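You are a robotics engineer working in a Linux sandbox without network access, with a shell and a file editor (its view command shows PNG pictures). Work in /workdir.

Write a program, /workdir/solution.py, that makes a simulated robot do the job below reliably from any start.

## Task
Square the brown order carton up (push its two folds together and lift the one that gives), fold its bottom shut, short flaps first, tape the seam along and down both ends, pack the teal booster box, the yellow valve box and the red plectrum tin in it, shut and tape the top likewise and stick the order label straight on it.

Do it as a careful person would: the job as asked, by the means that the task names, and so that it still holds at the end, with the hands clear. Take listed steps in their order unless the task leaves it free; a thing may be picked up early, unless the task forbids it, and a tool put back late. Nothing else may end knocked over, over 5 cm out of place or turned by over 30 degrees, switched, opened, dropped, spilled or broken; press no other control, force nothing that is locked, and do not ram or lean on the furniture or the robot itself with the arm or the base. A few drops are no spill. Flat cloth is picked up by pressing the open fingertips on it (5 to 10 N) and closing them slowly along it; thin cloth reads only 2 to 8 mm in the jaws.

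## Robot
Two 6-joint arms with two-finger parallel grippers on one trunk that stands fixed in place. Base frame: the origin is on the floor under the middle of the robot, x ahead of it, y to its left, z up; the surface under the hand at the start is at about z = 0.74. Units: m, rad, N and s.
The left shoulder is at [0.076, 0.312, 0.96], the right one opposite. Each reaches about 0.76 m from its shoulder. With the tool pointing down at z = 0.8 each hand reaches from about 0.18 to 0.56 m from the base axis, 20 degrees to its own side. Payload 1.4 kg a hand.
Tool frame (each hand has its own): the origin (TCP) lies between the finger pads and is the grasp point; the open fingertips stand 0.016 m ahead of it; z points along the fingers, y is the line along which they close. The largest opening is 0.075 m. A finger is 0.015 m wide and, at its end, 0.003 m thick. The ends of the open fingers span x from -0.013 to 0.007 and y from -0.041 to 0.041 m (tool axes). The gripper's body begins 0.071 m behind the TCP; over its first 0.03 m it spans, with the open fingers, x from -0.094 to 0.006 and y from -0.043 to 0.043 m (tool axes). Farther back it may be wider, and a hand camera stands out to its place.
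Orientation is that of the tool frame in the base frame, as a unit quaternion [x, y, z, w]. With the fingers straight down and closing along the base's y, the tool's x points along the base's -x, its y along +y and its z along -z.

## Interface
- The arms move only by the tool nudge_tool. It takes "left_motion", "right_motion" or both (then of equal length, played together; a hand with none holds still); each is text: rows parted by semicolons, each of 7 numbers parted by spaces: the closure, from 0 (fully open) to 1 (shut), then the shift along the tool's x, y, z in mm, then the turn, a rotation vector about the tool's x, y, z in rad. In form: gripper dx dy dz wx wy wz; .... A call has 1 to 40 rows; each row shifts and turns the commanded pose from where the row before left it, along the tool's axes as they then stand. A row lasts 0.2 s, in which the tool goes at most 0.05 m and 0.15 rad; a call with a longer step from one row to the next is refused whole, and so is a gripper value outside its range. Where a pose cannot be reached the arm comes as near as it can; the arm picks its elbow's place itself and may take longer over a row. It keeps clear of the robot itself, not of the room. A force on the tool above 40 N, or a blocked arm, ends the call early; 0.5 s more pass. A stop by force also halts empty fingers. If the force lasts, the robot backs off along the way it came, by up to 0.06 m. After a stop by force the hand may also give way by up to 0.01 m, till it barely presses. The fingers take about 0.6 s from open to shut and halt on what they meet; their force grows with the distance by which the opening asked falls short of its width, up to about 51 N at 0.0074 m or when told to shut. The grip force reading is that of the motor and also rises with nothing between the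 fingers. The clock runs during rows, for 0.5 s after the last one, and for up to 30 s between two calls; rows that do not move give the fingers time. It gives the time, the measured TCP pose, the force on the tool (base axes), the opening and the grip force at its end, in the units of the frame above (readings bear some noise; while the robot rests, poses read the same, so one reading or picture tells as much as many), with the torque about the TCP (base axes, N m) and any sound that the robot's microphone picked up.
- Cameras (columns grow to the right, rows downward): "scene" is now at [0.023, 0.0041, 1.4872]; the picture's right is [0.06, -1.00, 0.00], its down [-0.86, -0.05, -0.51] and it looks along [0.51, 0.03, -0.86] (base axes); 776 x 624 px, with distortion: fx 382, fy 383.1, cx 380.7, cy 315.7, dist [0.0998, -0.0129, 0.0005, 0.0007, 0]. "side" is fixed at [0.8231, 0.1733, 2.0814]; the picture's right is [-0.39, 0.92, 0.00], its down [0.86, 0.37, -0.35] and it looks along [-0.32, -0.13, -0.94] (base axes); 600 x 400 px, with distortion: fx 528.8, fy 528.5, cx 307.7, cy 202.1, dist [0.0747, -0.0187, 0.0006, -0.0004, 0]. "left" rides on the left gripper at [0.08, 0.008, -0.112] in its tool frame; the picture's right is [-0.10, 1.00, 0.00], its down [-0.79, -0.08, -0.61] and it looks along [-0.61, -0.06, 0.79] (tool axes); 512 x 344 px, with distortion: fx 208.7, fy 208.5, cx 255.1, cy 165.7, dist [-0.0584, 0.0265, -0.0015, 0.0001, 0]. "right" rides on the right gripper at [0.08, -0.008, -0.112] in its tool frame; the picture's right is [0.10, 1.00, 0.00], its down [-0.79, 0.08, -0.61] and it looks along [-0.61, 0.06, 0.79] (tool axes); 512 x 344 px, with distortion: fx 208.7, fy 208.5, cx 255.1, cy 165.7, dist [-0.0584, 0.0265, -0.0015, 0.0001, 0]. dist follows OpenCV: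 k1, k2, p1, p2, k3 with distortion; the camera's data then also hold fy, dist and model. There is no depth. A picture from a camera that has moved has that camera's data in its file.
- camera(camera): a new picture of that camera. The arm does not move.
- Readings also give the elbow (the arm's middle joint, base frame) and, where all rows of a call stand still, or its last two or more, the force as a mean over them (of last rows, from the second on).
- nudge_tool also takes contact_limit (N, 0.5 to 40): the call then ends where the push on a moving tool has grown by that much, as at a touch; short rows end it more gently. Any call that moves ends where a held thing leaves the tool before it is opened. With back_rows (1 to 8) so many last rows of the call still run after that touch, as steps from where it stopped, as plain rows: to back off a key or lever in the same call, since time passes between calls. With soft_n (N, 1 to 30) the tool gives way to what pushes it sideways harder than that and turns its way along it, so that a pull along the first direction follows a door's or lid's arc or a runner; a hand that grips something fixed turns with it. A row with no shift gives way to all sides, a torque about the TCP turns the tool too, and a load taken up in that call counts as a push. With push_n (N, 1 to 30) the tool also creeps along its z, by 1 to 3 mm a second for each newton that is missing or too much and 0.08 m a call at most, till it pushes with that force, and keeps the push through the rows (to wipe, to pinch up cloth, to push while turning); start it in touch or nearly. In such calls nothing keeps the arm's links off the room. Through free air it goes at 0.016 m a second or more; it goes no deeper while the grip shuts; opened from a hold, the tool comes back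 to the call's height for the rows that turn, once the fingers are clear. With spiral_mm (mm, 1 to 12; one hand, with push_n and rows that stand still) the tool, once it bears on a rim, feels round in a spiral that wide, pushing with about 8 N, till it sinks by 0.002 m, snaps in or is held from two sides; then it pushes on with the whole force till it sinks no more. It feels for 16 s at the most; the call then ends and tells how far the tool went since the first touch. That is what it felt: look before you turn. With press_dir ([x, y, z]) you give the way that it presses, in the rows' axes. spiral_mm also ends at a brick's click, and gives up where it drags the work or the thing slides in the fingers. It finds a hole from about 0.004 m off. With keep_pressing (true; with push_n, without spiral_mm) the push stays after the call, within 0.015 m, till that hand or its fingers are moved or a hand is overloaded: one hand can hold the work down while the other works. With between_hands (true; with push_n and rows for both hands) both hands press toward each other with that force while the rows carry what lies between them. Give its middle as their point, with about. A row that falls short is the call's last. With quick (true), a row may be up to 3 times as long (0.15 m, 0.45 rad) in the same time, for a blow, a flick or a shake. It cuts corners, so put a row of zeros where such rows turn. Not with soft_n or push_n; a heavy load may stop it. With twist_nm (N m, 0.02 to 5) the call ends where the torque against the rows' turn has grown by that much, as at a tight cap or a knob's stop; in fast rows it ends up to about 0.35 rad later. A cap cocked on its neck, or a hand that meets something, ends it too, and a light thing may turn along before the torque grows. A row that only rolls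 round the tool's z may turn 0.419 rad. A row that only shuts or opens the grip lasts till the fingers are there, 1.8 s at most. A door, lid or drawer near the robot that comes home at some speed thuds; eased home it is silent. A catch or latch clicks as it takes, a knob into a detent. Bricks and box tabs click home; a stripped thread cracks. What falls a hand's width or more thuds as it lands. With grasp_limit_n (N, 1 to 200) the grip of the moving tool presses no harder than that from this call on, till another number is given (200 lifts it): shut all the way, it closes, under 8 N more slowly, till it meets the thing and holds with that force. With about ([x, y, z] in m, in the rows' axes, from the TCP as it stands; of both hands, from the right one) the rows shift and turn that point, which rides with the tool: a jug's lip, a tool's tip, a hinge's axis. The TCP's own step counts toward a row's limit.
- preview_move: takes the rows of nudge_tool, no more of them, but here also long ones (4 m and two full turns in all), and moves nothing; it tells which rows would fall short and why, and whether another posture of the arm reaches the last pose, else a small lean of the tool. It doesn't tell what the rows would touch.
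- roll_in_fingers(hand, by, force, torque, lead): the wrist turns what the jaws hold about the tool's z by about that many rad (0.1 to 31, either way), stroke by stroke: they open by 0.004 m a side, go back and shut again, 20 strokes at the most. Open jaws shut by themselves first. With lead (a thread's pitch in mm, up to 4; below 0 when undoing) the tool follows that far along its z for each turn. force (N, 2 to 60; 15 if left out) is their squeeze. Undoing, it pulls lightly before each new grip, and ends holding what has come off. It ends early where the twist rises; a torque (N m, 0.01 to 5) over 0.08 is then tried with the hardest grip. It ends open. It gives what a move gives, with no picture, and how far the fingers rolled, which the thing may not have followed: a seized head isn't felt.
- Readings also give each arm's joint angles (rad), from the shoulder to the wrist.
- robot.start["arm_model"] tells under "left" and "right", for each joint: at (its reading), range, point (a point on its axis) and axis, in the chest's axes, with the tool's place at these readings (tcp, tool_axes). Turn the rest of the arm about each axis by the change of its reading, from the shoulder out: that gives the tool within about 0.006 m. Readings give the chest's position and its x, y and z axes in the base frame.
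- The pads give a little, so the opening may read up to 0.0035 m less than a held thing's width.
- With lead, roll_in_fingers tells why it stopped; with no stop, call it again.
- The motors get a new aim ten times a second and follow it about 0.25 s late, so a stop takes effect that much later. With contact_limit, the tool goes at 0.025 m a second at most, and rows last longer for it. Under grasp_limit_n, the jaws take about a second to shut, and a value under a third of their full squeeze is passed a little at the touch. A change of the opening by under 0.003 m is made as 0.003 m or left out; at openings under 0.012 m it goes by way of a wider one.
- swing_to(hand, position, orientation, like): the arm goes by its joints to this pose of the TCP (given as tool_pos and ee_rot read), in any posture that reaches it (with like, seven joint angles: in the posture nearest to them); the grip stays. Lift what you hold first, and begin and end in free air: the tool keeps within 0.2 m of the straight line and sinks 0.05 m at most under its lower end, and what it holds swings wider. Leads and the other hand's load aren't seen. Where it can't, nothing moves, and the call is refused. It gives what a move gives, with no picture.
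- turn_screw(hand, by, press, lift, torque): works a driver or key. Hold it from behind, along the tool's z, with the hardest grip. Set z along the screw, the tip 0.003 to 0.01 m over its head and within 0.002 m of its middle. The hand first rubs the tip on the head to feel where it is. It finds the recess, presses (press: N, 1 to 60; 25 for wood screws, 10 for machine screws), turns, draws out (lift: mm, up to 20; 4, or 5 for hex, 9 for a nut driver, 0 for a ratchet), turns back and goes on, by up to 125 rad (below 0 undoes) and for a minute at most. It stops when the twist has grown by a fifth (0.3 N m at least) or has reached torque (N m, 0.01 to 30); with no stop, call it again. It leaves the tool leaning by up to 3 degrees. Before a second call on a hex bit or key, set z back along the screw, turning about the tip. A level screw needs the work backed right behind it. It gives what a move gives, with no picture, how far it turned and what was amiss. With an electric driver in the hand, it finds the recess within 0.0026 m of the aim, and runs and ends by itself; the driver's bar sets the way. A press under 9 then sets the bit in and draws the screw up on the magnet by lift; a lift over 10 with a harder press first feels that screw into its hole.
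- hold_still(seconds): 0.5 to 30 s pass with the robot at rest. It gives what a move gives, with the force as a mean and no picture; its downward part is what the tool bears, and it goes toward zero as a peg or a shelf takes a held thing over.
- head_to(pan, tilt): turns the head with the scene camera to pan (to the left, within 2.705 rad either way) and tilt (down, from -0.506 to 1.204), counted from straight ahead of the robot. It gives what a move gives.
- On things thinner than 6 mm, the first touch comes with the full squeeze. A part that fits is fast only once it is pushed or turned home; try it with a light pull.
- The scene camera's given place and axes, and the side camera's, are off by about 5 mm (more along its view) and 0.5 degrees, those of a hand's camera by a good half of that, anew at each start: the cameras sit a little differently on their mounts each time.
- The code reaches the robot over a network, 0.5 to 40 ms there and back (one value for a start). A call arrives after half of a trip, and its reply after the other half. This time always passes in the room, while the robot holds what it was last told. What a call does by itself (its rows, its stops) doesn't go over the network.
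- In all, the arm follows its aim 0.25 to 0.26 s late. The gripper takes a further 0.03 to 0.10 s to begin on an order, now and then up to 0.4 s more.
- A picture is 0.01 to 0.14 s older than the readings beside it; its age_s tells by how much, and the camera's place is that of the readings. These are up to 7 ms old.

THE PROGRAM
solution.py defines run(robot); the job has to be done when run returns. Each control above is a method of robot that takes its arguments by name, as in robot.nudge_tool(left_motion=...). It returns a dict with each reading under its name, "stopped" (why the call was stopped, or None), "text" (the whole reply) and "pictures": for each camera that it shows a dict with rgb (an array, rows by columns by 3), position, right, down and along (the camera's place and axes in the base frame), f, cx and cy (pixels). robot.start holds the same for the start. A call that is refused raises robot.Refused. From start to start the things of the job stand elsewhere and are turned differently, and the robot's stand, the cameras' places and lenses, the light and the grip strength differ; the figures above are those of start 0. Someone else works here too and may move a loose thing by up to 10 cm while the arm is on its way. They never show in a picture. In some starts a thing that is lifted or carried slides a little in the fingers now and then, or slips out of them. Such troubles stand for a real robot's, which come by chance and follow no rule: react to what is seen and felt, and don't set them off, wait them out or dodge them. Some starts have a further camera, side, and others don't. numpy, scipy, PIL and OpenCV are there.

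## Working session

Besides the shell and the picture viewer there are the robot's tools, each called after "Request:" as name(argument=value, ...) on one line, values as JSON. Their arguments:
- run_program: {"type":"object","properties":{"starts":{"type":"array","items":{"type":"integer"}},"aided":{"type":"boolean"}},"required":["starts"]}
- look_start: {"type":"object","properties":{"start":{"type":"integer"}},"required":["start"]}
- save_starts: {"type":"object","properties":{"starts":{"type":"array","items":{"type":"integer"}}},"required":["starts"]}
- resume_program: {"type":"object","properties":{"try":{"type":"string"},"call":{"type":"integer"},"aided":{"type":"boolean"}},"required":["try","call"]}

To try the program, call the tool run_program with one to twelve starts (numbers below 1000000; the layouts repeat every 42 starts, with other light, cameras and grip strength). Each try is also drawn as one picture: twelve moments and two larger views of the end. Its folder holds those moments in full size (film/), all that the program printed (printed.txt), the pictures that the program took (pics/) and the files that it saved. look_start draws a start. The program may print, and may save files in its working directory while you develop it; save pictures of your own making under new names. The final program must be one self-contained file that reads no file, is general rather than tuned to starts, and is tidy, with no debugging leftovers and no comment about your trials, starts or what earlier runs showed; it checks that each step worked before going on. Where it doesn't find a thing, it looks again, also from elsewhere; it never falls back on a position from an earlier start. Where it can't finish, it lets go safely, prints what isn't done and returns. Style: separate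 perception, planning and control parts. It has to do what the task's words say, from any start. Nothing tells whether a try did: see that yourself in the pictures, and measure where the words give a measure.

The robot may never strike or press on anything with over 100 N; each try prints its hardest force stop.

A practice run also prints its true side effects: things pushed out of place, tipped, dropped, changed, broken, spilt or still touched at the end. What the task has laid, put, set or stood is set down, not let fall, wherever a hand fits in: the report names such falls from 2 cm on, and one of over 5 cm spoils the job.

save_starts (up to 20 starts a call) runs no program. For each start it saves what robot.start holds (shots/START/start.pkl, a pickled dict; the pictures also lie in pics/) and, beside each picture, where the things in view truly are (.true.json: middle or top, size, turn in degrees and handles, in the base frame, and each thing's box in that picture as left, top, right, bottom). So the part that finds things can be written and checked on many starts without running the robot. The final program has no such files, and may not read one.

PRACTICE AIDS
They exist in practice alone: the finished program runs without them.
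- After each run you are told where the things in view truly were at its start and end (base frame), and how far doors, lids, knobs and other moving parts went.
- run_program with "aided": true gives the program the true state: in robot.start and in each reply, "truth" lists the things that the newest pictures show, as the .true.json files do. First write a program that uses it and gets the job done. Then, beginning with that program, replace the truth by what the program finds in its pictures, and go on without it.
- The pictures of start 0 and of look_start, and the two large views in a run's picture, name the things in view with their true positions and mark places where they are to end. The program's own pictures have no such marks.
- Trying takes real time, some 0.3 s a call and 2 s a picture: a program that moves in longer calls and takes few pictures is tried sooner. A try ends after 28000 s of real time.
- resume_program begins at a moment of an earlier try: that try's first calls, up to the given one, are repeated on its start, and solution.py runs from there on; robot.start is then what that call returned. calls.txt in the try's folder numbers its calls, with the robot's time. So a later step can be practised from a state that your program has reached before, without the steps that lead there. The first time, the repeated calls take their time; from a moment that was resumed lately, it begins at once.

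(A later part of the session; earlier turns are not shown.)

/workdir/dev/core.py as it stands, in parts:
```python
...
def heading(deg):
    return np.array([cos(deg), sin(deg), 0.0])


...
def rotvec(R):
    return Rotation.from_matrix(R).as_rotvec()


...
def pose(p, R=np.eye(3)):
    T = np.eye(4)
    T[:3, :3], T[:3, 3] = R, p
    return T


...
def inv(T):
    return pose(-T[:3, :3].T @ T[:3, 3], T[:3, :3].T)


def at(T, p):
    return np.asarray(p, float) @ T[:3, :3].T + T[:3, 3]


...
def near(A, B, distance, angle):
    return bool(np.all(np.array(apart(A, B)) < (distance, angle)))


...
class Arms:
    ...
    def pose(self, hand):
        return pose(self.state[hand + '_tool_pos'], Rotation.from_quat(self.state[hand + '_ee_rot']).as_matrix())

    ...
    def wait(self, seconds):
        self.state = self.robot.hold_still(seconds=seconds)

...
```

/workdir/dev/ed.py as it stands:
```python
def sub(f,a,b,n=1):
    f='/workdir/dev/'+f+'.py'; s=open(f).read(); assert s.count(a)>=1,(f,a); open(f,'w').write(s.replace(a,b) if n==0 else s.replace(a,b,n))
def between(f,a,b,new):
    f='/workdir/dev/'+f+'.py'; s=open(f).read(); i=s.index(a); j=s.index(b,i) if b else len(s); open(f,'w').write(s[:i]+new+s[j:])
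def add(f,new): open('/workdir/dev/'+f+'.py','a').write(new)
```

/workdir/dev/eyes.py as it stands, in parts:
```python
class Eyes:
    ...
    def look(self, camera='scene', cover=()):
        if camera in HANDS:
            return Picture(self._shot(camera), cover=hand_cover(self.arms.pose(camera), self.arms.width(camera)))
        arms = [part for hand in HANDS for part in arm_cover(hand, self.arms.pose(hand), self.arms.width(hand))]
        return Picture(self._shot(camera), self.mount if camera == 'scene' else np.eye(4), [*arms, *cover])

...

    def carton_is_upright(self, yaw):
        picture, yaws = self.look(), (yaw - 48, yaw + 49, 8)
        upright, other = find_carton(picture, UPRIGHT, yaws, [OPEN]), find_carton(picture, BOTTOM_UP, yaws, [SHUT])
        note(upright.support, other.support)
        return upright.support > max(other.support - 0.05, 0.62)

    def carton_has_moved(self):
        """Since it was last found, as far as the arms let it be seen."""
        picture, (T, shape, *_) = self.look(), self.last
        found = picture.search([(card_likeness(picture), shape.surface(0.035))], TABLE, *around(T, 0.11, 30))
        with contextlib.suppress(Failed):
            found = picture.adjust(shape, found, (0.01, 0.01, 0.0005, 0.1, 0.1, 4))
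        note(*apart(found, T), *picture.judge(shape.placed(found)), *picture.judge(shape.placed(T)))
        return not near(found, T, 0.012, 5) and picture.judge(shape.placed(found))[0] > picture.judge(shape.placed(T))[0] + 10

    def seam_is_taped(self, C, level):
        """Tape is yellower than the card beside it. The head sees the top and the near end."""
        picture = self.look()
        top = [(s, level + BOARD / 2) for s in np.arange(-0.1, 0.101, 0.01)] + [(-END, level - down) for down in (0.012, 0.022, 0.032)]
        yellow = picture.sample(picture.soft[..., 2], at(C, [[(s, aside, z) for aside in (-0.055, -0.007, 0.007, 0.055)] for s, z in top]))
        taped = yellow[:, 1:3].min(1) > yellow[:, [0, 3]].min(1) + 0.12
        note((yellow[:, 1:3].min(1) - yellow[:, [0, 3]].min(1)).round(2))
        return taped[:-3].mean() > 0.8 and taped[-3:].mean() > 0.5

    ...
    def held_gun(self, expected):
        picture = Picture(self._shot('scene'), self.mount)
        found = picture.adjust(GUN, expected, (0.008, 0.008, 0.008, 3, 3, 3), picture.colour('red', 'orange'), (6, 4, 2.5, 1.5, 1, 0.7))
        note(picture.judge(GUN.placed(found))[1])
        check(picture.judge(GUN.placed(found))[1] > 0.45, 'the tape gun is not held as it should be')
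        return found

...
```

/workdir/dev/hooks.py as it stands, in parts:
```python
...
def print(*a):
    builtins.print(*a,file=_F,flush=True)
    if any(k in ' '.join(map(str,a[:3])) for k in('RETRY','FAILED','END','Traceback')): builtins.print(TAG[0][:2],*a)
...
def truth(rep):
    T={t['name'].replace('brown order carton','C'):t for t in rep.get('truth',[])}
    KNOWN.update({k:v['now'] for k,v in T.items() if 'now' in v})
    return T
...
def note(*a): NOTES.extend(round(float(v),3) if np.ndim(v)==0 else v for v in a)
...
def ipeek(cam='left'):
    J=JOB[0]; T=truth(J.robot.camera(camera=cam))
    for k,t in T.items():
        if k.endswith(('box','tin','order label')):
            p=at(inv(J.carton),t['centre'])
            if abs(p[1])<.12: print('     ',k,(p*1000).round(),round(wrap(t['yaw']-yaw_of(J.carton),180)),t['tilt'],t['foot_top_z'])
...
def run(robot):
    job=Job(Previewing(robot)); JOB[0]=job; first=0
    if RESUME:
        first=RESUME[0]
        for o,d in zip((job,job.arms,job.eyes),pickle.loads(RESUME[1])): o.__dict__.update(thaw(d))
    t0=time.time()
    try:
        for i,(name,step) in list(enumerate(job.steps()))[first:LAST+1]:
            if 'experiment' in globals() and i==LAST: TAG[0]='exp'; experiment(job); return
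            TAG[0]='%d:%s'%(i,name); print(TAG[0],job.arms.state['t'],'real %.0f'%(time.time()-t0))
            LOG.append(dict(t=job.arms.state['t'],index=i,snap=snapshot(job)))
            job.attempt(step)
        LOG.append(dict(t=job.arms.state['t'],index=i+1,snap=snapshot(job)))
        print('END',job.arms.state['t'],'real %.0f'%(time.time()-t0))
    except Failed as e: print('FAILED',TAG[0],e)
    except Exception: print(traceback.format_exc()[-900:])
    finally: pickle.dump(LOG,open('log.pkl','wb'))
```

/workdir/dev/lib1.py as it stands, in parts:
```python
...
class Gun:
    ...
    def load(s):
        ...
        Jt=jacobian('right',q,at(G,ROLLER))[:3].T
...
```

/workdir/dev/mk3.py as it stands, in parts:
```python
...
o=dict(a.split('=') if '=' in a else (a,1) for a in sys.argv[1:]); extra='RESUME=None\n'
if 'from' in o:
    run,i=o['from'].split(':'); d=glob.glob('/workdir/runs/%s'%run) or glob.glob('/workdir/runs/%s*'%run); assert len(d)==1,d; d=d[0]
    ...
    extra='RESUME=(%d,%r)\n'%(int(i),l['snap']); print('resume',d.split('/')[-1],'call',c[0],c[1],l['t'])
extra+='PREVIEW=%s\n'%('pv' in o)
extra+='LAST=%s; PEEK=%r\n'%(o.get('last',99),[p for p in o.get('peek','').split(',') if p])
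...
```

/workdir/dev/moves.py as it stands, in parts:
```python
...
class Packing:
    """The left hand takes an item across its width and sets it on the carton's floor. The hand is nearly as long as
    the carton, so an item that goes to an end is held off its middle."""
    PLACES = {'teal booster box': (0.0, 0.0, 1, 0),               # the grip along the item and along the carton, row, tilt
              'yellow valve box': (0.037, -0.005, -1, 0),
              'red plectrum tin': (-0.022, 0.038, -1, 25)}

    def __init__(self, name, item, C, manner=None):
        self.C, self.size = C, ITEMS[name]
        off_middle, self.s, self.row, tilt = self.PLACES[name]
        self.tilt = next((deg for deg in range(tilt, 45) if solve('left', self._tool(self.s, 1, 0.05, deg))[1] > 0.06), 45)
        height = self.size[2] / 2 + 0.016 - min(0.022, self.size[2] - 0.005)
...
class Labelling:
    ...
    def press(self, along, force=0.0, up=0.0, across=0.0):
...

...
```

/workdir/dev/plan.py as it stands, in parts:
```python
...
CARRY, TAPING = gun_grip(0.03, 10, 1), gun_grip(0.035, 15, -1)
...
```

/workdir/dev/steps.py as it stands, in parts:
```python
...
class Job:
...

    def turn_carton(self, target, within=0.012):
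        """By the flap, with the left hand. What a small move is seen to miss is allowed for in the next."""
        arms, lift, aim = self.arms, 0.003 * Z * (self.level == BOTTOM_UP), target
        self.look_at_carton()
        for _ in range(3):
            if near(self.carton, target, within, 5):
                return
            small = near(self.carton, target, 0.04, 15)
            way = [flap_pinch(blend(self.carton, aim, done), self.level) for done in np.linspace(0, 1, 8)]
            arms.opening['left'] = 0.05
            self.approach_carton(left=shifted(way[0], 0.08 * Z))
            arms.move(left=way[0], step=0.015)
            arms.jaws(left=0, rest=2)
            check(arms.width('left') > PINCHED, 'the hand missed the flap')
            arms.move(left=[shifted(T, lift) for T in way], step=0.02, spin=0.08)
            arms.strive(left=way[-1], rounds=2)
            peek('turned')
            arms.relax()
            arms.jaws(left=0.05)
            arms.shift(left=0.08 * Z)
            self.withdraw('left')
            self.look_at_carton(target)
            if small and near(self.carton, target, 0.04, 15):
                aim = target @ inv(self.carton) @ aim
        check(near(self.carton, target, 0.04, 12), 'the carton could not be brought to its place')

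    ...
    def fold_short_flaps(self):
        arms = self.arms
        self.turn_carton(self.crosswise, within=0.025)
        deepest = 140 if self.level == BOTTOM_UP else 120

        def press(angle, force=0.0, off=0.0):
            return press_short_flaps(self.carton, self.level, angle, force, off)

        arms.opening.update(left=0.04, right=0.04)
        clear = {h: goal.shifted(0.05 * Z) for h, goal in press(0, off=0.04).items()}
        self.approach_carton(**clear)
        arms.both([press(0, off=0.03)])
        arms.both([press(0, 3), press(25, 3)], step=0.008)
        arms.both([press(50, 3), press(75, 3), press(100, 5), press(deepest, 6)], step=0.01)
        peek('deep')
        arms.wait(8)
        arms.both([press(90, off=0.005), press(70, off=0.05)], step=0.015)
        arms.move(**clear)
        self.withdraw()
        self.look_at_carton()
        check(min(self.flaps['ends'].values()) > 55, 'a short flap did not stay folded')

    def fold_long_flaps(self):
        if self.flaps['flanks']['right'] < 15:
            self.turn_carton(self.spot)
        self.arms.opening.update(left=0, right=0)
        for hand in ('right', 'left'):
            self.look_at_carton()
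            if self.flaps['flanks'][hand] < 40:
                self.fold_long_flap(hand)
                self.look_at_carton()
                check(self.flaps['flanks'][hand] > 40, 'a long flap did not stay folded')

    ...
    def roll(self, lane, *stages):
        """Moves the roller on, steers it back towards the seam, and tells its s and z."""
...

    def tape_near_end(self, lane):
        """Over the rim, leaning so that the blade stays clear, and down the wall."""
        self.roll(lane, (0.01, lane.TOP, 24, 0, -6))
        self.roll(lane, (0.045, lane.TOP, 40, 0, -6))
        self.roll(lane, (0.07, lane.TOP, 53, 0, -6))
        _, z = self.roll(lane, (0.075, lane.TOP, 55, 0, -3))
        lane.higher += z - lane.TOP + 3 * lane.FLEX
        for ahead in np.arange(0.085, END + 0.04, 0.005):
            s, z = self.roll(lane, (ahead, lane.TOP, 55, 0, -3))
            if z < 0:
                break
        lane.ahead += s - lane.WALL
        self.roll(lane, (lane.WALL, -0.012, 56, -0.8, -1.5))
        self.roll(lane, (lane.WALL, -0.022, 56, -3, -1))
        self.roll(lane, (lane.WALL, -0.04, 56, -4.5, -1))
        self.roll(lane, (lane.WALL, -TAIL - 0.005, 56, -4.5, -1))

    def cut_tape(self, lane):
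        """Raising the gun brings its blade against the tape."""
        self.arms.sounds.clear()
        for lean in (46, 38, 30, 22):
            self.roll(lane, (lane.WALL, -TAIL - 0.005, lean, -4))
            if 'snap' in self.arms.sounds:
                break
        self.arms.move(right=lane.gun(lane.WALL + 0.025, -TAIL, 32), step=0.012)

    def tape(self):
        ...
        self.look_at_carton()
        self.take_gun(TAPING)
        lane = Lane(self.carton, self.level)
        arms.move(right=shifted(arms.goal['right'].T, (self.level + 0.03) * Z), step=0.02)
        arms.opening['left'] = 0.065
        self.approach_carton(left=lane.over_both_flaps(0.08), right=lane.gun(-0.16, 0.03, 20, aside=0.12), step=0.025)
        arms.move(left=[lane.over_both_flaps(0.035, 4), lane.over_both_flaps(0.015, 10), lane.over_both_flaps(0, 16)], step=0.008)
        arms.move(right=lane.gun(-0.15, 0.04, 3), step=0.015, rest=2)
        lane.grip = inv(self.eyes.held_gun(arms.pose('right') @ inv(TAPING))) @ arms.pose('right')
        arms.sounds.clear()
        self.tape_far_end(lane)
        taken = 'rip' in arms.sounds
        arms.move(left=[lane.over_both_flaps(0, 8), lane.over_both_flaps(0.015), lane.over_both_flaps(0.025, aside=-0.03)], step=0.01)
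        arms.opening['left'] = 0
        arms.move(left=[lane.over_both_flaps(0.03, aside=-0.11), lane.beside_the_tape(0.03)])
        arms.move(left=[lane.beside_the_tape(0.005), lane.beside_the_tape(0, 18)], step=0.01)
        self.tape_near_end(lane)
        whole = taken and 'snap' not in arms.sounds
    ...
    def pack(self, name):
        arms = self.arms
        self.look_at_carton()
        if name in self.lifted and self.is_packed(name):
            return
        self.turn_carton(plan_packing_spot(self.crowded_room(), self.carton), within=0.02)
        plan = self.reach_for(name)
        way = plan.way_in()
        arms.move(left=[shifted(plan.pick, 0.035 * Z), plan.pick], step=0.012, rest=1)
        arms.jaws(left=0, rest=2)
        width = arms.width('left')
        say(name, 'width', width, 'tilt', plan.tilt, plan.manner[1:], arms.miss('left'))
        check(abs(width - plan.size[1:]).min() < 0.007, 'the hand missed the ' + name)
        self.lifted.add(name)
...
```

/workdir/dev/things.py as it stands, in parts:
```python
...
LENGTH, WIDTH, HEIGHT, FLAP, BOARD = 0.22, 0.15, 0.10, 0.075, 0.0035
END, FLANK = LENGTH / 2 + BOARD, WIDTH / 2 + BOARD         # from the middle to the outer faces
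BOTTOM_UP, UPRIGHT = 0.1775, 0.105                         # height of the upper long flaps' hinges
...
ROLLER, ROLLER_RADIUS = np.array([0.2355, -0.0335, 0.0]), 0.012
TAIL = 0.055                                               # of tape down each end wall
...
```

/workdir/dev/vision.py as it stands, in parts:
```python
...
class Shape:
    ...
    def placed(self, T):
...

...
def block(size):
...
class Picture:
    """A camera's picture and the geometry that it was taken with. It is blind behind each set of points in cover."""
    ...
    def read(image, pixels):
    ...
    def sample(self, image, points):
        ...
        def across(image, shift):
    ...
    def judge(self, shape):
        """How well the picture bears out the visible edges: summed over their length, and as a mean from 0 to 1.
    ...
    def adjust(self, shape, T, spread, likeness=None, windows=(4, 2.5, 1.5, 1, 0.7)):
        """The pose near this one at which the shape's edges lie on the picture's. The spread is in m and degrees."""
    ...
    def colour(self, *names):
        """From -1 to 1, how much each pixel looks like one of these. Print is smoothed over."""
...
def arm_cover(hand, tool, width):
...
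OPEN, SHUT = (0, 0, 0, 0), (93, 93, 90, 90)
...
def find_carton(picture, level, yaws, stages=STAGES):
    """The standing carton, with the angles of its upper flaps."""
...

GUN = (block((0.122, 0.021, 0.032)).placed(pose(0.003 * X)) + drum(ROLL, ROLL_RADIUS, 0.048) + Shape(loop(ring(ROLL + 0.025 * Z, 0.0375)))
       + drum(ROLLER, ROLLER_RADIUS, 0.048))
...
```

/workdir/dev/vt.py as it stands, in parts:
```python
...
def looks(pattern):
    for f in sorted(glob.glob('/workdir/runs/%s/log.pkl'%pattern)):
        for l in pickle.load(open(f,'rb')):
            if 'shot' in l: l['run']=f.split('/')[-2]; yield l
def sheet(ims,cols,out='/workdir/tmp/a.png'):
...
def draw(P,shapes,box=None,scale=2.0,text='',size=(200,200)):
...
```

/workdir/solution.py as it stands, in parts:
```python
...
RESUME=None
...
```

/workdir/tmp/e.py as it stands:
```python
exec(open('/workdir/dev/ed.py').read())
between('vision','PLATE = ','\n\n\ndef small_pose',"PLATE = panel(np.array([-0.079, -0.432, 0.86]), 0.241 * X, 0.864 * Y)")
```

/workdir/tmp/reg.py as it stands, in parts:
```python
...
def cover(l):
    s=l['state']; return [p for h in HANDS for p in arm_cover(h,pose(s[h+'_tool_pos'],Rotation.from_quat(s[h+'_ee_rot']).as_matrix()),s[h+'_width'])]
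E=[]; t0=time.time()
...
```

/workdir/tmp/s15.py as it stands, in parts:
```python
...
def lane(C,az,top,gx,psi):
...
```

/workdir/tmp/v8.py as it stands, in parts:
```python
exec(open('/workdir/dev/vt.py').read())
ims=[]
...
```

View /workdir/tmp/a.png

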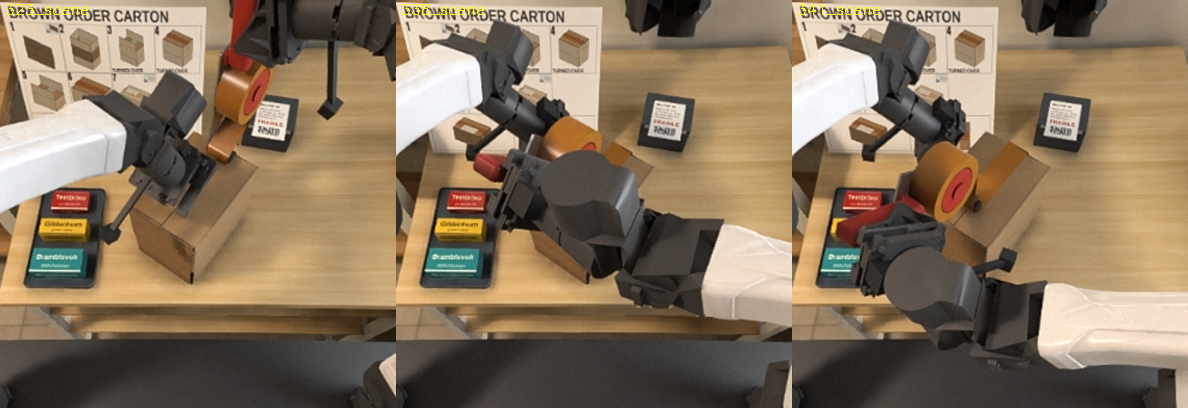

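```bash
cd /workdir; cat > tmp/v10.py <<'EOF'
exec(open('/workdir/dev/vt.py').read())
def tool(s,h='right'): return pose(s[h+'_tool_pos'],Rotation.from_quat(s[h+'_ee_rot']).as_matrix())
def fitgun(P,E,sp=(0.008, 0.008, 0.008, 3, 3, 3)): return P.adjust(GUN, E, sp, P.colour('red', 'orange'), (6, 4, 2.5, 1.5, 1, 0.7))
ims=[]
for run in ('073_start33','073_start21'):
    L=pickle.load(open('/workdir/runs/%s/log.pkl'%run,'rb'))
    calls={int(c.split()[0]):float(c.split()[1]) for c in open('/workdir/runs/%s/calls.txt'%run) if c[0].isdigit()}
    h=[l for l in L if l.get('what')=='held_gun'][0]; G=fitgun(Picture(h['shot'],h['mount']),h['args'][0]); grip=inv(G)@tool(h['state'])
    c=[l for l in L if l.get('what')=='carton' and l['t']<h['t']][-1]['truth']['C']; across=heading(c['yaw']-90); trav=heading(c['yaw']+180)
    S=[l for l in L if 'aim' in l and h['t']+30<l['t']<h['t']+42]
    for f in sorted(glob.glob('/workdir/runs/%s/pics/*_scene.png'%run)):
        d=json.load(open(f.replace('.png','.json')))
        n=int(f.split('/')[-1][:3])
        if not (run[-2:]=='33' and n in(341,344,347,350) or run[-2:]=='21' and 0): continue
        d['rgb']=np.array(Image.open(f).convert('RGB')); t={341:398.7,344:399.9,347:401.0,350:402.0}[n]
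        s=min(S,key=lambda l:abs(l['t']-t))['state']; E=tool(s)@inv(grip)
        for cov in ([],arm_cover('right',tool(s),.022)):
            P=Picture(d,h['mount'],cov); F=fitgun(P,E); dd=at(F,ROLLER)-at(E,ROLLER)
            print(n,len(cov),(np.array([trav@dd,across@dd,dd[2]])*1000).round(),np.degrees(rotvec(E[:3,:3].T@F[:3,:3])).round(),round(P.judge(GUN.placed(F))[1],2))
        if n==341: ims.append(draw(P,[GUN.placed(F),GUN.placed(E)],scale=3,size=(170,150)))
sheet(ims,1)
EOF
python3 tmp/v10.py
```

```text
341 0 [ -4. -10.   1.] [1. 1. 1.] 0.78
341 9 [ -4. -10.   2.] [0. 2. 1.] 0.84
344 0 [ -3. -11.  -0.] [0. 1. 1.] 0.76
344 9 [ -4. -11.   0.] [-0.  2.  1.] 0.88
347 0 [ -3. -12.  -0.] [0. 2. 1.] 0.75
347 9 [ -3. -11.   0.] [0. 2. 1.] 0.84
350 0 [ -4. -12.  -0.] [-0.  2.  1.] 0.76
350 9 [ -3. -12.   0.] [-0.  2.  1.] 0.86
```

```bash
cd /workdir; python3 - <<'EOF'
exec(open('/workdir/dev/ed.py').read())
sub('hooks','T=truth(J.robot.camera(camera=cam))','T=truth(J.arms.robot.camera(camera=cam))')
sub('hooks','''        first=RESUME[0]
        for o,d in zip((job,job.arms,job.eyes),pickle.loads(RESUME[1]))''','''        _,first,snap=min(RESUME,key=lambda r:abs(r[0]-robot.start['t']))
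        for o,d in zip((job,job.arms,job.eyes),pickle.loads(snap))''')
between('mk3',"if 'from' in o:","extra+='PREVIEW",'''R=[]
for item in o.get('from','').split(',') if 'from' in o else []:
    run,i=item.split(':'); d=glob.glob('/workdir/runs/%s'%run) or glob.glob('/workdir/runs/%s*'%run); assert len(d)==1,d; d=d[0]
    l=[l for l in pickle.load(open(d+'/log.pkl','rb')) if l.get('index')==int(i)][0]
    calls=[c.split() for c in open(d+'/calls.txt') if c[0].isdigit()]
    c=min([c for c in calls if c[3]!='camera'],key=lambda c:abs(float(c[1])-l['t']))
    R.append((l['t'],int(i),l['snap'])); print('resume',d.split('/')[-1],'call',c[0],c[1],l['t'])
extra='RESUME=%r\\n'%R
''')
between('steps','    def tape_near_end','        lane.ahead += s','''    def sight_gun(self, lane):
        """The gun is not quite where it is read, and that changes as it leans."""
        tool = self.arms.pose('right')
        lane.grip, lane.ahead = inv(self.eyes.held_gun(tool @ inv(lane.grip))) @ tool, 0.0

    def tape_near_end(self, lane):
        """Over the rim, leaning so that the blade stays clear, and down the wall."""
        self.roll(lane, (0.005, lane.TOP, 24, 0, -6))
        self.roll(lane, (0.035, lane.TOP, 38, 0, -6))
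        self.roll(lane, (0.06, lane.TOP, 48, 0, -6))
        with contextlib.suppress(Failed):
            self.sight_gun(lane)
        self.roll(lane, (0.075, lane.TOP, 49, 0, -6))
        _, z = self.roll(lane, (0.09, lane.TOP, 49, 0, -5))
        lane.higher += z - lane.TOP + 2 * lane.FLEX
        for ahead in np.arange(0.1, END + 0.04, 0.005):
            s, z = self.roll(lane, (ahead, lane.TOP, 50, 0, -4))
            if z < 0:
                break
''')
sub('steps','''        self.roll(lane, (lane.WALL, -0.012, 56, -0.8, -1.5))
        self.roll(lane, (lane.WALL, -0.022, 56, -3, -1))
        self.roll(lane, (lane.WALL, -0.04, 56, -4.5, -1))
        self.roll(lane, (lane.WALL, -TAIL - 0.005, 56, -4.5, -1))''','''        self.roll(lane, (lane.WALL, -0.008, 53, -1, -1.5), (lane.WALL, -0.014, 54, -4.5, -1))
        self.roll(lane, (lane.WALL, -0.035, 54, -5.5, -1))
        self.roll(lane, (lane.WALL, -TAIL - 0.005, 54, -5.5, -1))''')
sub('steps','''        lane.grip = inv(self.eyes.held_gun(arms.pose('right') @ inv(TAPING))) @ arms.pose('right')
''','''        self.sight_gun(lane)
''')
sub('steps','for lean in (46, 38, 30, 22)','for lean in (44, 37, 30, 22)')
between('eyes','    def carton_is_upright','    def carton_has_moved','''    def carton_is_upright(self, yaw):
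        """Open at the top it has the same outline as bottom up, but shows no tape."""
        picture = self.look()
        found = find_carton(picture, UPRIGHT, (yaw - 48, yaw + 49, 8), [OPEN])
        note(found.support, taped_part(picture, found.pose, along_the_seam(BOTTOM_UP)))
        return found.support > 0.6 and taped_part(picture, found.pose, along_the_seam(BOTTOM_UP)) < 0.6

''')
between('eyes','    def seam_is_taped','    # ---','''    def seam_is_taped(self, C, level):
        """The head sees the top and the near end."""
        picture = self.look()
        down_the_end = [(-END, level - down) for down in (0.012, 0.02, 0.028)]
        return taped_part(picture, C, along_the_seam(level)) > 0.9 and taped_part(picture, C, down_the_end) > 0.5

''')
sub('vision','''GUN = (block(''','''def along_the_seam(level):
    return [(along, level + BOARD / 2) for along in np.arange(-0.1, 0.101, 0.01)]


def taped_part(picture, C, places):
    """Of these places (along the carton, height) on its middle line. Tape is yellower than the card beside it."""
    yellow = picture.sample(picture.soft[..., 2], at(C, [[(x, aside, z) for aside in (-0.055, -0.007, 0.007, 0.055)] for x, z in places]))
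    note((yellow[:, 1:3].min(1) - yellow[:, [0, 3]].min(1)).round(1))
    return np.mean(yellow[:, 1:3].min(1) > yellow[:, [0, 3]].min(1) + 0.09)


GUN = (block(''')
EOF
python3 dev/mk3.py peek=tap,pack from=073_start21:7,073_start33:5
```

```text
resume 073_start21 call 409 480.4 480.4
resume 073_start33 call 202 287.5 287.5
```

Request:
resume_program(try="073_start21", call=409, aided=true)

```text
start 21: the program ran to its end; ended at 977 s after 427 calls; force stops 1, the hardest at 40 N; side effects: none; picture: runs/074_start21/film.png
truly, at the start (base frame, m): brown order carton middle [0.385, 0.046, 0.742], turned -110.0 degrees; teal booster box middle [0.486, 0.321, 0.765], turned 95.0 degrees; brown order carton inside top [0.343, 0.061, 0.818], turned -110.0 degrees; yellow valve box middle [0.403, 0.314, 0.764], turned 95.0 degrees; red plectrum tin middle [0.321, 0.307, 0.755], turned 95.0 degrees; order label middle [0.603, -0.09, 0.815], turned -109.0 degrees; order tray middle [0.404, 0.314, 0.746], turned 95.0 degrees; cress seedling middle [0.2, -0.62, 0.913], turned 80.0 degrees; brown order carton left bottom flap middle [0.317, 0.108, 0.748], turned to 0.0 degrees (shut 90.0, open 0.0); red tape gun middle [0.446, -0.3, 0.769], turned 0.0 degrees; brown order carton front bottom flap middle [0.302, 0.076, 0.742], turned to 0.0 degrees (shut 90.0, open 0.0); brown order carton left wall middle [0.397, 0.079, 0.748], turned to 2.0 degrees (shut 90.0, open 0.0); brown order carton right top flap middle [0.403, -0.157, 0.744], turned to -0.0 degrees (shut 90.0, open 0.0); brown order carton left top flap middle [0.477, 0.05, 0.748], turned to 0.0 degrees (shut 90.0, open 0.0); brown order carton right wall middle [0.323,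 -0.128, 0.744], turned to 2.0 degrees (shut 90.0, open 0.0); heated propagator warmth selector middle [0.4, -0.721, 0.894], turned to 0.0 degrees (shut 0.0, open 150.0)
truly, at the end (base frame, m): brown order carton middle [0.35, 0.001, 0.793], turned 144.0 degrees; teal booster box middle [0.434, 0.091, 0.767], turned 145.0 degrees; brown order carton inside top [0.395, 0.063, 0.748], turned 144.0 degrees; yellow valve box middle [0.348, 0.11, 0.767], turned 88.0 degrees; red plectrum tin middle [0.443, 0.019, 0.758], turned 145.0 degrees; order label middle [0.603, -0.09, 0.815], turned -109.0 degrees; cress seedling middle [0.2, -0.62, 0.913], turned 80.0 degrees; order tray middle [0.404, 0.314, 0.746], turned 95.0 degrees; heated propagator warmth selector middle [0.4, -0.721, 0.894], turned to 0.0 degrees (shut 0.0, open 150.0); kitchen scale tare button middle [0.494, 0.645, 0.899], slid to -0.0 (shut 0.0, open 0.002); moisture meter middle [-0.131, -0.618, 0.873], turned 170.0 degrees; red tape gun middle [0.47, -0.334, 0.769], turned 51.0 degrees; brown order carton right top flap middle [0.334, 0.106, 0.847], turned to 78.6 degrees (shut 90.0, open 0.0); brown order carton right wall middle [0.304, 0.128, 0.793], turned to 90.1 degrees (shut 90.0, open 0.0); heated propagator lamp switch middle [0.48, -0.714, 0.885], turned to -0.0 degrees (shut 0.0, open 48.0); brown order carton back top flap middle [0.439, 0.125, 0.881], turned to 1.3 degrees (shut 90.0, open 0.0)
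truly, parts that move: brown order carton left bottom flap turns from 90 (shut) to 0 (open) degrees: 0 at the start, 0 to 161.3 on the way, 89.7 at the end; brown order carton front bottom flap turns from 90 (shut) to 0 (open) degrees: 0 at the start, -1.5 to 90.5 on the way, 90.1 at the end; brown order carton left wall turns from 90 (shut) to 0 (open) degrees: 2 at the start, 2 to 135 on the way, 90.1 at the end; brown order carton right top flap turns from 90 (shut) to 0 (open) degrees: -0 at the start, -1.5 to 132 on the way, 78.6 at the end; brown order carton left top flap turns from 90 (shut) to 0 (open) degrees: 0 at the start, 0 to 129.1 on the way, 76.5 at the end; brown order carton right wall turns from 90 (shut) to 0 (open) degrees: 2 at the start, 2 to 135 on the way, 90.1 at the end; heated propagator warmth selector turns from 0 (shut) to 150 (open) degrees: 0 at the start, 0 to 0 on the way, 0 at the end; kitchen scale tare button slides from 0 (shut) to 2 (open) mm: -0 at the start, -0 to -0 on the way, -0 at the end
11    RETRY 815.4 stopped in row 3 (right hand): the arm was blocked (hand on something outside); the commanded pose is now the measured one
11    RETRY 896.7 stopped in row 4 (right hand): the arm was blocked; the commanded pose is now the measured one
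11    RETRY 968.6 a long flap did not stay folded
11 FAILED 11:folding the long flaps of the top a long flap did not stay folded
```

Request:
resume_program(try="073_start33", call=202, aided=true)

```text
start 33: the program ran to its end; ended at 566 s after 309 calls; force stops 0; side effects: none; picture: runs/075_start33/film.png
truly, at the start (base frame, m): brown order carton middle [0.425, -0.006, 0.742], turned -67.0 degrees; teal booster box middle [0.346, 0.263, 0.765], turned -91.0 degrees; brown order carton inside top [0.384, -0.023, 0.818], turned -67.0 degrees; yellow valve box middle [0.429, 0.262, 0.764], turned -91.0 degrees; red plectrum tin middle [0.511, 0.261, 0.755], turned -91.0 degrees; order label middle [0.712, -0.219, 0.815], turned -103.0 degrees; cress seedling middle [0.25, -0.72, 0.913], turned 80.0 degrees; order tray middle [0.428, 0.262, 0.746], turned -91.0 degrees; brown order carton left bottom flap middle [0.334, -0.007, 0.748], turned to 0.0 degrees (shut 90.0, open 0.0); brown order carton left wall middle [0.412, 0.027, 0.748], turned to 2.0 degrees (shut 90.0, open 0.0); red tape gun middle [0.496, -0.372, 0.769], turned 0.0 degrees; brown order carton front bottom flap middle [0.344, -0.041, 0.742], turned to 0.0 degrees (shut 90.0, open 0.0); brown order carton left top flap middle [0.49, 0.06, 0.748], turned to 0.0 degrees (shut 90.0, open 0.0); brown order carton right bottom flap middle [0.42, -0.209, 0.744], turned to -0.0 degrees (shut 90.0, open 0.0); brown order carton back bottom flap middle [0.402, -0.179, 0.751], turned to 0.0 degrees (shut 90.0, open 0.0); brown order carton front top flap middle [0.507, 0.029, 0.742], turned to 0.0 degrees (shut 90.0, open 0.0)
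truly, at the end (base frame, m): brown order carton middle [0.283, -0.008, 0.792], turned 160.0 degrees; teal booster box middle [0.346, 0.263, 0.765], turned -91.0 degrees; brown order carton inside top [0.31, 0.064, 0.748], turned 160.0 degrees; yellow valve box middle [0.429, 0.262, 0.764], turned -91.0 degrees; red plectrum tin middle [0.511, 0.261, 0.755], turned -91.0 degrees; order label middle [0.712, -0.219, 0.815], turned -103.0 degrees; cress seedling middle [0.25, -0.72, 0.913], turned 80.0 degrees; brown order carton back top flap middle [0.332, 0.137, 0.881], turned to 0.8 degrees (shut 90.0, open 0.0); kitchen scale tare button middle [0.544, 0.545, 0.899], slid to -0.0 (shut 0.0, open 0.002); brown order carton right top flap middle [0.203, 0.103, 0.877], turned to 1.4 degrees (shut 90.0, open 0.0); order tray middle [0.428, 0.262, 0.746], turned -91.0 degrees; brown order carton back wall middle [0.332, 0.138, 0.792], turned to 91.7 degrees (shut 90.0, open 0.0); brown order carton right wall middle [0.203, 0.104, 0.792], turned to 88.3 degrees (shut 90.0, open 0.0); red tape gun middle [0.525, -0.409, 0.769], turned 40.0 degrees; brown order carton right bottom flap middle [0.239, 0.091, 0.748], turned to 92.8 degrees (shut 90.0, open 0.0); brown order carton back bottom flap middle [0.319, 0.102, 0.742], turned to 90.2 degrees (shut 90.0, open 0.0)
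truly, parts that move: brown order carton left bottom flap turns from 90 (shut) to 0 (open) degrees: 0 at the start, 0 to 161.1 on the way, 93.6 at the end; brown order carton left wall turns from 90 (shut) to 0 (open) degrees: 2 at the start, 2 to 135 on the way, 88.3 at the end; brown order carton front bottom flap turns from 90 (shut) to 0 (open) degrees: 0 at the start, -0.1 to 90.6 on the way, 90.4 at the end; brown order carton left top flap turns from 90 (shut) to 0 (open) degrees: 0 at the start, 0 to 3 on the way, 1 at the end; brown order carton right bottom flap turns from 90 (shut) to 0 (open) degrees: -0 at the start, -0 to 160.9 on the way, 92.8 at the end; brown order carton back bottom flap turns from 90 (shut) to 0 (open) degrees: 0 at the start, -19.4 to 90.6 on the way, 90.2 at the end; brown order carton front top flap turns from 90 (shut) to 0 (open) degrees: 0 at the start, -0.7 to 4.5 on the way, 0.7 at the end; kitchen scale tare button slides from 0 (shut) to 2 (open) mm: -0 at the start, -0 to -0 on the way, -0 at the end
5:    RETRY 323.4 stopped in row 6 (right hand): the held thing left the tool; the commanded pose is now the measured one
6:    RETRY 485.9 the carton did not swing round
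6:    RETRY 524.5 the carton did not swing round
6:    RETRY 562.1 the carton did not swing round
6: FAILED 6:turning the carton over the carton did not swing round
```

```bash
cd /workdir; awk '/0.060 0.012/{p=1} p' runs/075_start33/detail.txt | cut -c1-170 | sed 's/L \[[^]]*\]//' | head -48
```

```text
   0.060 0.012 396.7 [53  4 12] 49 F [ 0.3 -0.4 -6.1]  true [47 -6 10] 51 [ 2 77] -35.0 rip
   > held_gun 396.7 [8 4 2] err [-4  0  4] 0.753
   0.075 0.012 398.3 [69 -1 14] 50 F [ 1.   0.8 -6.1]  true [64 -3 12] 51 [ 2 77] -35.0 rip
   0.090 0.012 399.4 [83  0 15] 50 F [ 0.7  0.4 -6. ]  true [79 -2 11] 51 [ 2 77] -35.0 rip
   0.100 0.012 400.6 [95  2 10] 51 F [ 0.4  0.3 -4.1]  true [92 -3 11] 52 [ 2 77] -35.0
   0.105 0.012 401.6 [98  2 11] 51 F [ 0.7  0.5 -4.3]  true [94 -3 12] 53 [ 2 77] -35.0
   0.110 0.012 402.5 [103   1  11] 51 F [ 0.6  0.3 -4.2]  true [101  -2  11] 52 [ 2 77] -35.0
   0.115 0.012 403.5 [110  -1  11] 51 F [ 0.5  0.2 -4. ]  true [108  -5  10] 51 [ 2 77] -35.0 rip
   0.120 0.012 404.4 [127   1  -9] 49 F [-0.4 -0.4 -1.5]  true [125  -2 -10] 50 [ 2 77] -35.0
   0.126 -0.014 406.4 [120   1 -21] 54 F [-3.2  0.4  1.1]  true [125  -6 -22] 55 [ 2 77] -35.0
   0.126 -0.035 407.8 [121   0 -39] 55 F [-4.7 -0.3  0.4]  true [124  -8 -41] 55 [ 2 77] -35.0 rip
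   0.126 -0.060 409.3 [121   0 -63] 55 F [-5.1 -0.5  0. ]  true [125  -6 -64] 55 [ 2 77] -35.0
   0.126 -0.060 411.1 [120  -4 -64] 45 F [-3.1  0.8 -0. ]  true [125  -8 -67] 45 [ 2 77] -35.0
   0.126 -0.060 412.6 [120  -5 -60] 38 F [-3.2  0.7 -0.7]  true [126  -7 -63] 38 [ 2 77] -35.0 snap
   > gun 445.8 [ 463 -481  769] 39 err [-1  2  0] -1 0.998
   > carton 445.8 [443 -26] -35 102 102 66 87 err [-3  1] 0.3 90 fb=90 lw=88 sup 0.61
   > seam_is_taped 445.8 True [0.5 0.4 0.5 0.5 0.4 0.4 0.4 0.4 0.5 0.4 0.5 0.5 0.5 0.5 0.5 0.5 0.5 0.5 0.5 0.5 0.5] [0.5 0.5 0.4]
6:turning the carton over 445.8 real 362
   > carton_is_upright 445.8 False [0.5 0.5 0.4 0.4 0.5 0.4 0.5 0.5 0.4 0.5 0.5 0.5 0.5 0.5 0.5 0.5 0.5 0.5 0.5 0.5 0.5] 0.558 1.0
   > carton 445.8 [442 -25] -35 96 108 66 84 err [-3  1] 0.5 90 fb=90 lw=88 sup 0.63
   play 0.0101 0.0075
   rise 464.1 miss [-3  2 -6] [ 7 -3  7] F [-2 -5  1] [ 3  7 -1]
   rise 466.2 miss [ -1   3 -10] [ 6 -2  4] F [-2 -5  2] [ 2  5 -1]
   rise 468.0 miss [ 0  3 -9] [ 6 -2  4] F [-1 -5  2] [ 2  5 -1]
   rise 469.8 miss [-1  3 -4] [0 1 3] F [-2 -5  1] [2 2 1]
   sink 473.1 miss [0 2 7] [1 0 5] F [-2 -5  0] [2 3 0]
   sink 474.5 miss [ 1  2 21] [ 4  1 22] F [-2 -6 -4] [ 5  8 -5]
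   sink 476.3 miss [ 2  2 19] [-2  2  7] F [-2 -6 -2] [ 3  4 -1]
   sink 478.1 miss [ 1 -1 11] [ 0 -3 -5] F [-4 -4 -2] [3 6 1]
   > carton_is_upright 485.9 False [ 0.2  0.1  0.2  0.2  0.1  0.1  0.2  0.1  0.1  0.1  0.1  0.2  0.2  0.2  0.2  0.1  0.1  0.1  0.  -0.   0. ] 0.754 0.762 [ 0.2  0.1  0.2 
   RETRY 485.9 the carton did not swing round
   > carton 490.0 [405  -5] -28 105 99 45 81 err [2 0] -0.3 90  sup 0.71
   play 0.0102 0.0085
   rise 502.8 miss [-2  1 -2] [ 6 -2  5] F [-2 -5  0] [ 3  7 -1]
   rise 504.9 miss [-3  3 -4] [ 4 -2 -2] F [-2 -5  0] [2 5 0]
   rise 506.9 miss [-1  2 -4] [ 3 -2 -2] F [-2 -4  0] [2 6 1]
   rise 508.6 miss [ 0  3 -4] [ 3 -1  1] F [-3 -5  0] [1 4 0]
   sink 512.0 miss [2 2 3] [ 1 -1  0] F [-4 -4  0] [2 5 1]
   sink 513.3 miss [2 1 1] [ 2 -2 -2] F [-2 -4  0] [3 7 1]
   sink 515.1 miss [ 1  2 -2] [ 0 -2 -4] F [-3 -4  0] [3 6 0]
   sink 516.8 miss [1 2 1] [-1 -2 -3] F [-3 -5  0] [3 6 1]
  PV 518.0 right hand would fall short: row 1 (row 1: the arm would meet the robot's body; short by 0.022 m and 0.035 rad; another posture of
   RETRY 524.5 the carton did not swing round
   > carton 528.7 [342  28] -28 78 90 45 90 err [3 0] -0.3 90  sup 0.69
   play 0.0074 0.0077
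   rise 541.7 miss [-1  0 -1] [ 4 -2  0] F [-3 -4  0] [ 2  7 -1]
   rise 543.9 miss [ 0  2 -1] [ 2 -1 -2] F [-3 -5  0] [2 5 0]
   rise 545.6 miss [ 1  1 -2] [ 1 -1 -2] F [-3 -4  0] [2 5 0]
```

```bash
cd /workdir; cut -c1-150 runs/074_start21/detail.txt | head -90
```

```text
7:packing the teal booster box 480.4 real 0
   > carton 480.4 [355  64] -27 3 0 3 0 err [-2  2] 0.3 90  sup 0.8
   > item 480.4 [489 324 765] -85 err [3 3 0] 0 0.749
   > item_at_hand 494.5 [491 321 765] -93 err [5 0 0] -8 0.607
   teal booster box width 0.0546 tilt 0 (0, 0) [0.002 0.    0.002]
   down 511.2 [0.326, -0.002, 0.792] 156.0 90 bb=90 fb=90 lb=91 lw=92 rb=90 miss [ 1 -3  4] [-2 -2 -2] F [ 0  1 -3] [0 0 0]
   > item_is_inside 516.2 True 0.433
      teal booster box [ 7. 41. 28.] 8 0 [0.747, 0.789]
      order label [291. -26.  75.] -82 0 [0.814, 0.816]
8:packing the yellow valve box 520.1 real 80
   > carton 520.1 [364  70] -22 0 0 0 0 err [-3  1] 0.1 90  sup 0.8
   > item 520.1 [403 315 764] -86 err [0 1 0] -1 0.77
   > item_at_hand 536.3 [413 311 769] -91 err [10 -3  5] -6 0.785
   yellow valve box width 0.0378 tilt 0 (0, 0) [0.002 0.    0.002]
   > carton_has_moved 547.2 False 0.027 13.491 13.519 0.534 43.171 0.766
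   down 552.4 [0.332, -0.001, 0.792] 158.0 90 bb=90 fb=90 lb=90 lw=92 rb=90 miss [-1 -2  5] [-2 -2 -4] F [ 0  0 -3] [0 0 1]
   > item_is_inside 557.6 True 0.606
      teal booster box [ 4. 31. 28.] 3 0 [0.747, 0.789]
      yellow valve box [-43. -47.  27.] 11 0 [0.747, 0.787]
      order label [282. -60.  75.] -87 0 [0.814, 0.816]
9:packing the red plectrum tin 561.5 real 168
   > carton 561.5 [363  71] -22 3 0 0 0 err [-2  1] 0.1 90  sup 0.83
   > item 561.5 [319 307 755] -91 err [-2  0  0] -6 0.698
   > item_at_hand 575.9 [326 303 753] -92 err [ 5 -4 -2] -7 0.657
   red plectrum tin width 0.0516 tilt 25 (0, 0) [-0.001 -0.    -0.   ]
   down 593.4 [0.332, -0.001, 0.792] 158.0 90 bb=90 fb=90 lb=90 lw=92 rb=90 miss [ 6 -8 13] [-2 -2 -4] F [ 2 -2 -7] [0 0 1]
   > item_is_inside 599.3 True 0.86
      teal booster box [ 4. 36. 28.] 5 0 [0.747, 0.789]
      yellow valve box [-40. -48.  27.] 12 0 [0.747, 0.787]
      red plectrum tin [ 64. -39.  18.] 7 0 [0.747, 0.769]
      order label [283. -60.  75.] -87 0 [0.814, 0.816]
10:folding the short flaps of the top 603.2 real 257
   > carton 603.2 [364  67] -21 0 0 0 0 err [-3  1] -0.4 90  sup 0.84
   turned 620.8 miss [ 3 -1  2] [-2 -2 -4] F [-2 -1 -2] [0 1 2]
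   > carton 630.2 [376  66] -89 0 0 0 3 err [-3 -1] -0.2 90  sup 0.84
   turned 647.9 miss [ 4 -1  1] [-2 -2 -4] F [-2 -1 -1] [0 1 2]
   > carton 657.0 [377  61] -89 0 0 0 3 err [-3 -1] 0.1 90  sup 0.83
   turned 674.5 miss [2 0 0] [-2 -2 -5] F [-2  0 -1] [0 1 2]
   > carton 684.2 [378  51] -95 0 0 0 0 err [-3  0] 0.3 90  sup 0.81
   deep 698.1 miss [-1 -4 -2] [-4 -4  0] F [ 0  4 -5] [ 0 -2 -7]
   > carton 715.0 [376  52] -95 87 78 0 3 err [-1 -1] -0.4 90 rt=79 sup 0.87
11:folding the long flaps of the top 715.0 real 456
   turned 736.3 miss [ 4 -3  3] [-5  0  3] F [-1  0 -1] [ 1  0 -3]
   > carton 743.1 [398  50] -35 72 81 0 3 err [-3  0] 0.5 90 rt=79 sup 0.81
   turned 758.1 miss [ 2 -3  3] [-5  1  3] F [-1  1  0] [ 1  0 -3]
   > carton 765.1 [389  53] -35 78 81 0 0 err [-3  1] 0.3 90 rt=79 sup 0.83
   turned 780.5 miss [8 2 3] [-6  1  2] F [-2 -2 -1] [ 1  0 -3]
   > carton 787.2 [402  59] -38 81 81 0 3 err [-3  1] -0.1 90 rt=79 sup 0.8
   play 0.0039 0.0036
   8 806.8 L [-1 73 12] [-1 -2 -3] [ 0 -5  0] R [  0 -66  63] [0 1 9] [ 0  9 -3]
   18 807.7 L [-1 72 12] [-1 -2 -3] [ 0 -6  0] R [  2 -60  62] [2 0 8] [ 0 13 -5]
   30 808.9 L [-1 77 12] [-1  3 -3] [-1 -8  0] R [  3 -47  69] [ 3  0 18] [ 0 17 -8]
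   42 810.3 L [ 0 92 10] [ 0 18 -5] [  0 -13  -1] R [  0 -28  74] [ 0  6 31] [  1  21 -14]
   55 811.9 L [  2 117   4] [  2  42 -11] [  0 -19   0] R [ 0 15 92] [ 0 26 59] [  1  16 -17]
   70 813.7 L [ -2 103 -37] [ -2  28 -52] [ -4 -10  10] R [-1 66 93] [-1 46 73] [  1   7 -17]
  ! 815.4 stopped in row 3 (right hand): the arm was blocked (hand on something outside); the commanded pose is now the measured one
   RETRY 815.4 stopped in row 3 (right hand): the arm was blocked (hand on something outside); the commanded pose is now the measured one
   lost aim right (np.float64(0.012701825559881206), np.float64(1.7122322248018687))
   > carton 825.9 [467 134] -37 78 81 0 3 err [-3  3] -1.9 90 rt=79 sup 0.71
   turned 840.5 miss [ 7 -5  8] [-1  0 12] F [ 1 -2 -5] [0 0 1]
   > carton 846.9 [395  57] -33 81 81 3 3 err [-1  0] 0.0 90 rt=79 sup 0.82
   turned 862.6 miss [-2 -7 11] [-2  1 11] F [  6  -3 -11] [0 0 1]
   > carton 869.4 [388  52] -36 75 81 6 0 err [0 5] -0.1 90 rt=79 sup 0.75
   play 0.0062 0.002
   8 887.9 L [-1 65 18] [-1 -7  3] [-1 -4 -1] R [  0 -66  60] [0 2 5] [ 0  8 -2]
   18 888.9 L [-1 65 18] [-1 -8  3] [-1 -4 -1] R [  0 -65  59] [0 1 5] [ 0 10 -4]
   30 890.1 L [-1 70 17] [-1 -2  2] [ 0 -6 -1] R [ -1 -53  68] [-1  2 17] [ 1 15 -8]
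   42 891.4 L [-1 87 15] [-1 14  0] [  2 -12  -2] R [  0 -29  80] [ 0 11 36] [  1  21 -14]
   55 893.0 L [ -1 112   8] [-1 40 -7] [  5 -19  -3] R [-2 15 95] [-2 31 61] [  1  15 -17]
   70 894.8 L [-10  91 -40] [-10  18 -55] [ 0 -7 10] R [-2 62 87] [-2 47 67] [  1   7 -16]
  ! 896.7 stopped in row 4 (right hand): the arm was blocked; the commanded pose is now the measured one
   RETRY 896.7 stopped in row 4 (right hand): the arm was blocked; the commanded pose is now the measured one
   > carton 907.4 [448 123] -17 78 78 0 6 err [1 0] -0.2 90 rt=79 sup 0.84
   turned 922.8 miss [ 6 -3 11] [ 0  1 10] F [  3  -5 -10] [ 2 -1 -7]
   > carton 929.7 [397  59] -35 84 81 3 0 err [-1  3] -0.0 90 rt=79 sup 0.8
   > carton 929.7 [394  57] -35 69 81 0 3 err [0 1] -0.0 90 rt=79 sup 0.82
   play 0.0078 0.0005
   8 949.9 L [-2 63 18] [-2 -8  3] [ 0 -4 -1] R [  2 -72  53] [ 2 -2 -2] [ 0 11 -1]
   18 951.0 L [-2 62 18] [-2 -8  3] [ 0 -4 -1] R [  2 -70  52] [ 2 -2 -2] [ 0 11 -3]
   30 952.2 L [-2 67 18] [-2 -4  3] [ 0 -6 -1] R [  1 -61  57] [ 1 -4  6] [ 1 19 -8]
   42 953.6 L [-2 70 18] [-2 -1  3] [ 1 -6 -2] R [ -4 -77  -1] [ -4 -34 -45] [ 0 12 -5]
   55 954.8 L [-1 74 18] [-1  3  3] [ 1 -7 -2] R [ -5 -74  -5] [ -5 -41 -39] [ 0 12 -9]
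   70 956.2 L [-1 74 18] [-1  3  3] [ 1 -6 -2] R [ -5 -76  -3] [ -5 -53 -23] [  0  12 -14]
   82 957.4 L [-1 75 18] [-1  4  3] [ 1 -5 -2] R [ -5 -77  -3] [ -5 -56 -12] [  1  11 -19]
   90 958.4 L [-1 75 18] [-1  5  3] [ 1 -4 -2] R [ -5 -77  -5] [ -5 -58  -6] [  1  12 -25]
  ! 959.0 stopped (right hand): the force on the tool passed its limit at 40 N (the readings are from after the stop); the commanded pose is now the m
   lost aim right (np.float64(0.0515189688968377), np.float64(1.1501219636364965))
   > carton 968.6 [396  65] -36 72 81 6 3 err [1 2] 0.2 90 rt=79 sup 0.77
   RETRY 968.6 a long flap did not stay folded
   lost aim left (np.float64(0.012489058860880054), np.float64(2.476983005060294))
```

```bash
cd /workdir; python3 - <<'EOF'
exec(open('/workdir/dev/ed.py').read())
sub('vision','def taped_part(picture, C, places):','def taped_part(picture, C, places, contrast):')
sub('vision','.min(1) + 0.09)','.min(1) + contrast)')
sub('vision','''    note((yellow[:, 1:3].min(1) - yellow[:, [0, 3]].min(1)).round(1))
''','''    note(np.percentile(yellow[:, 1:3].min(1) - yellow[:, [0, 3]].min(1), [10, 50]).round(2))
''')
sub('eyes','''        note(found.support, taped_part(picture, found.pose, along_the_seam(BOTTOM_UP)))
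        return found.support > 0.6 and taped_part(picture, found.pose, along_the_seam(BOTTOM_UP)) < 0.6''','''        note(found.support)
        return found.support > 0.6 and taped_part(picture, found.pose, along_the_seam(BOTTOM_UP), 0.3) < 0.5''')
sub('eyes','along_the_seam(level)) > 0.9 and taped_part(picture, C, down_the_end) > 0.5','along_the_seam(level), 0.2) > 0.9 and taped_part(picture, C, down_the_end, 0.09) > 0.5')
sub('steps','''        deepest = 140 if self.level == BOTTOM_UP else 120
''','')
sub('steps','press(deepest, 6)','press(140, 6)')
sub('steps','''        arms.wait(8)
''','''        arms.wait(8 if self.level == BOTTOM_UP else 30)
''')
sub('steps','self.turn_carton(self.crosswise, within=0.025)','self.turn_carton(self.crosswise, 0.03, 8)')
sub('steps','def turn_carton(self, target, within=0.012):','def turn_carton(self, target, *within):')
sub('steps','if near(self.carton, target, within, 5):','if near(self.carton, target, *within):')
sub('steps','self.turn_carton(self.spot)','self.turn_carton(self.spot, 0.015, 5)')
sub('steps','self.carton), within=0.02)','self.carton), 0.02, 8)')
sub('moves',"'teal booster box': (0.0, 0.0, 1, 0), ","'teal booster box': (0.015, 0.0, 1, 0), ")
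EOF
python3 dev/mk3.py peek=fold,tap from=074_start21:10; head -3 runs/074_start21/calls.txt | cut -c1-100
```

```text
resume 074_start21 call 511 603.2 603.2
1 0.1 s preview_move
2 2.9 s nudge_tool
3 3.9 s head_to
```

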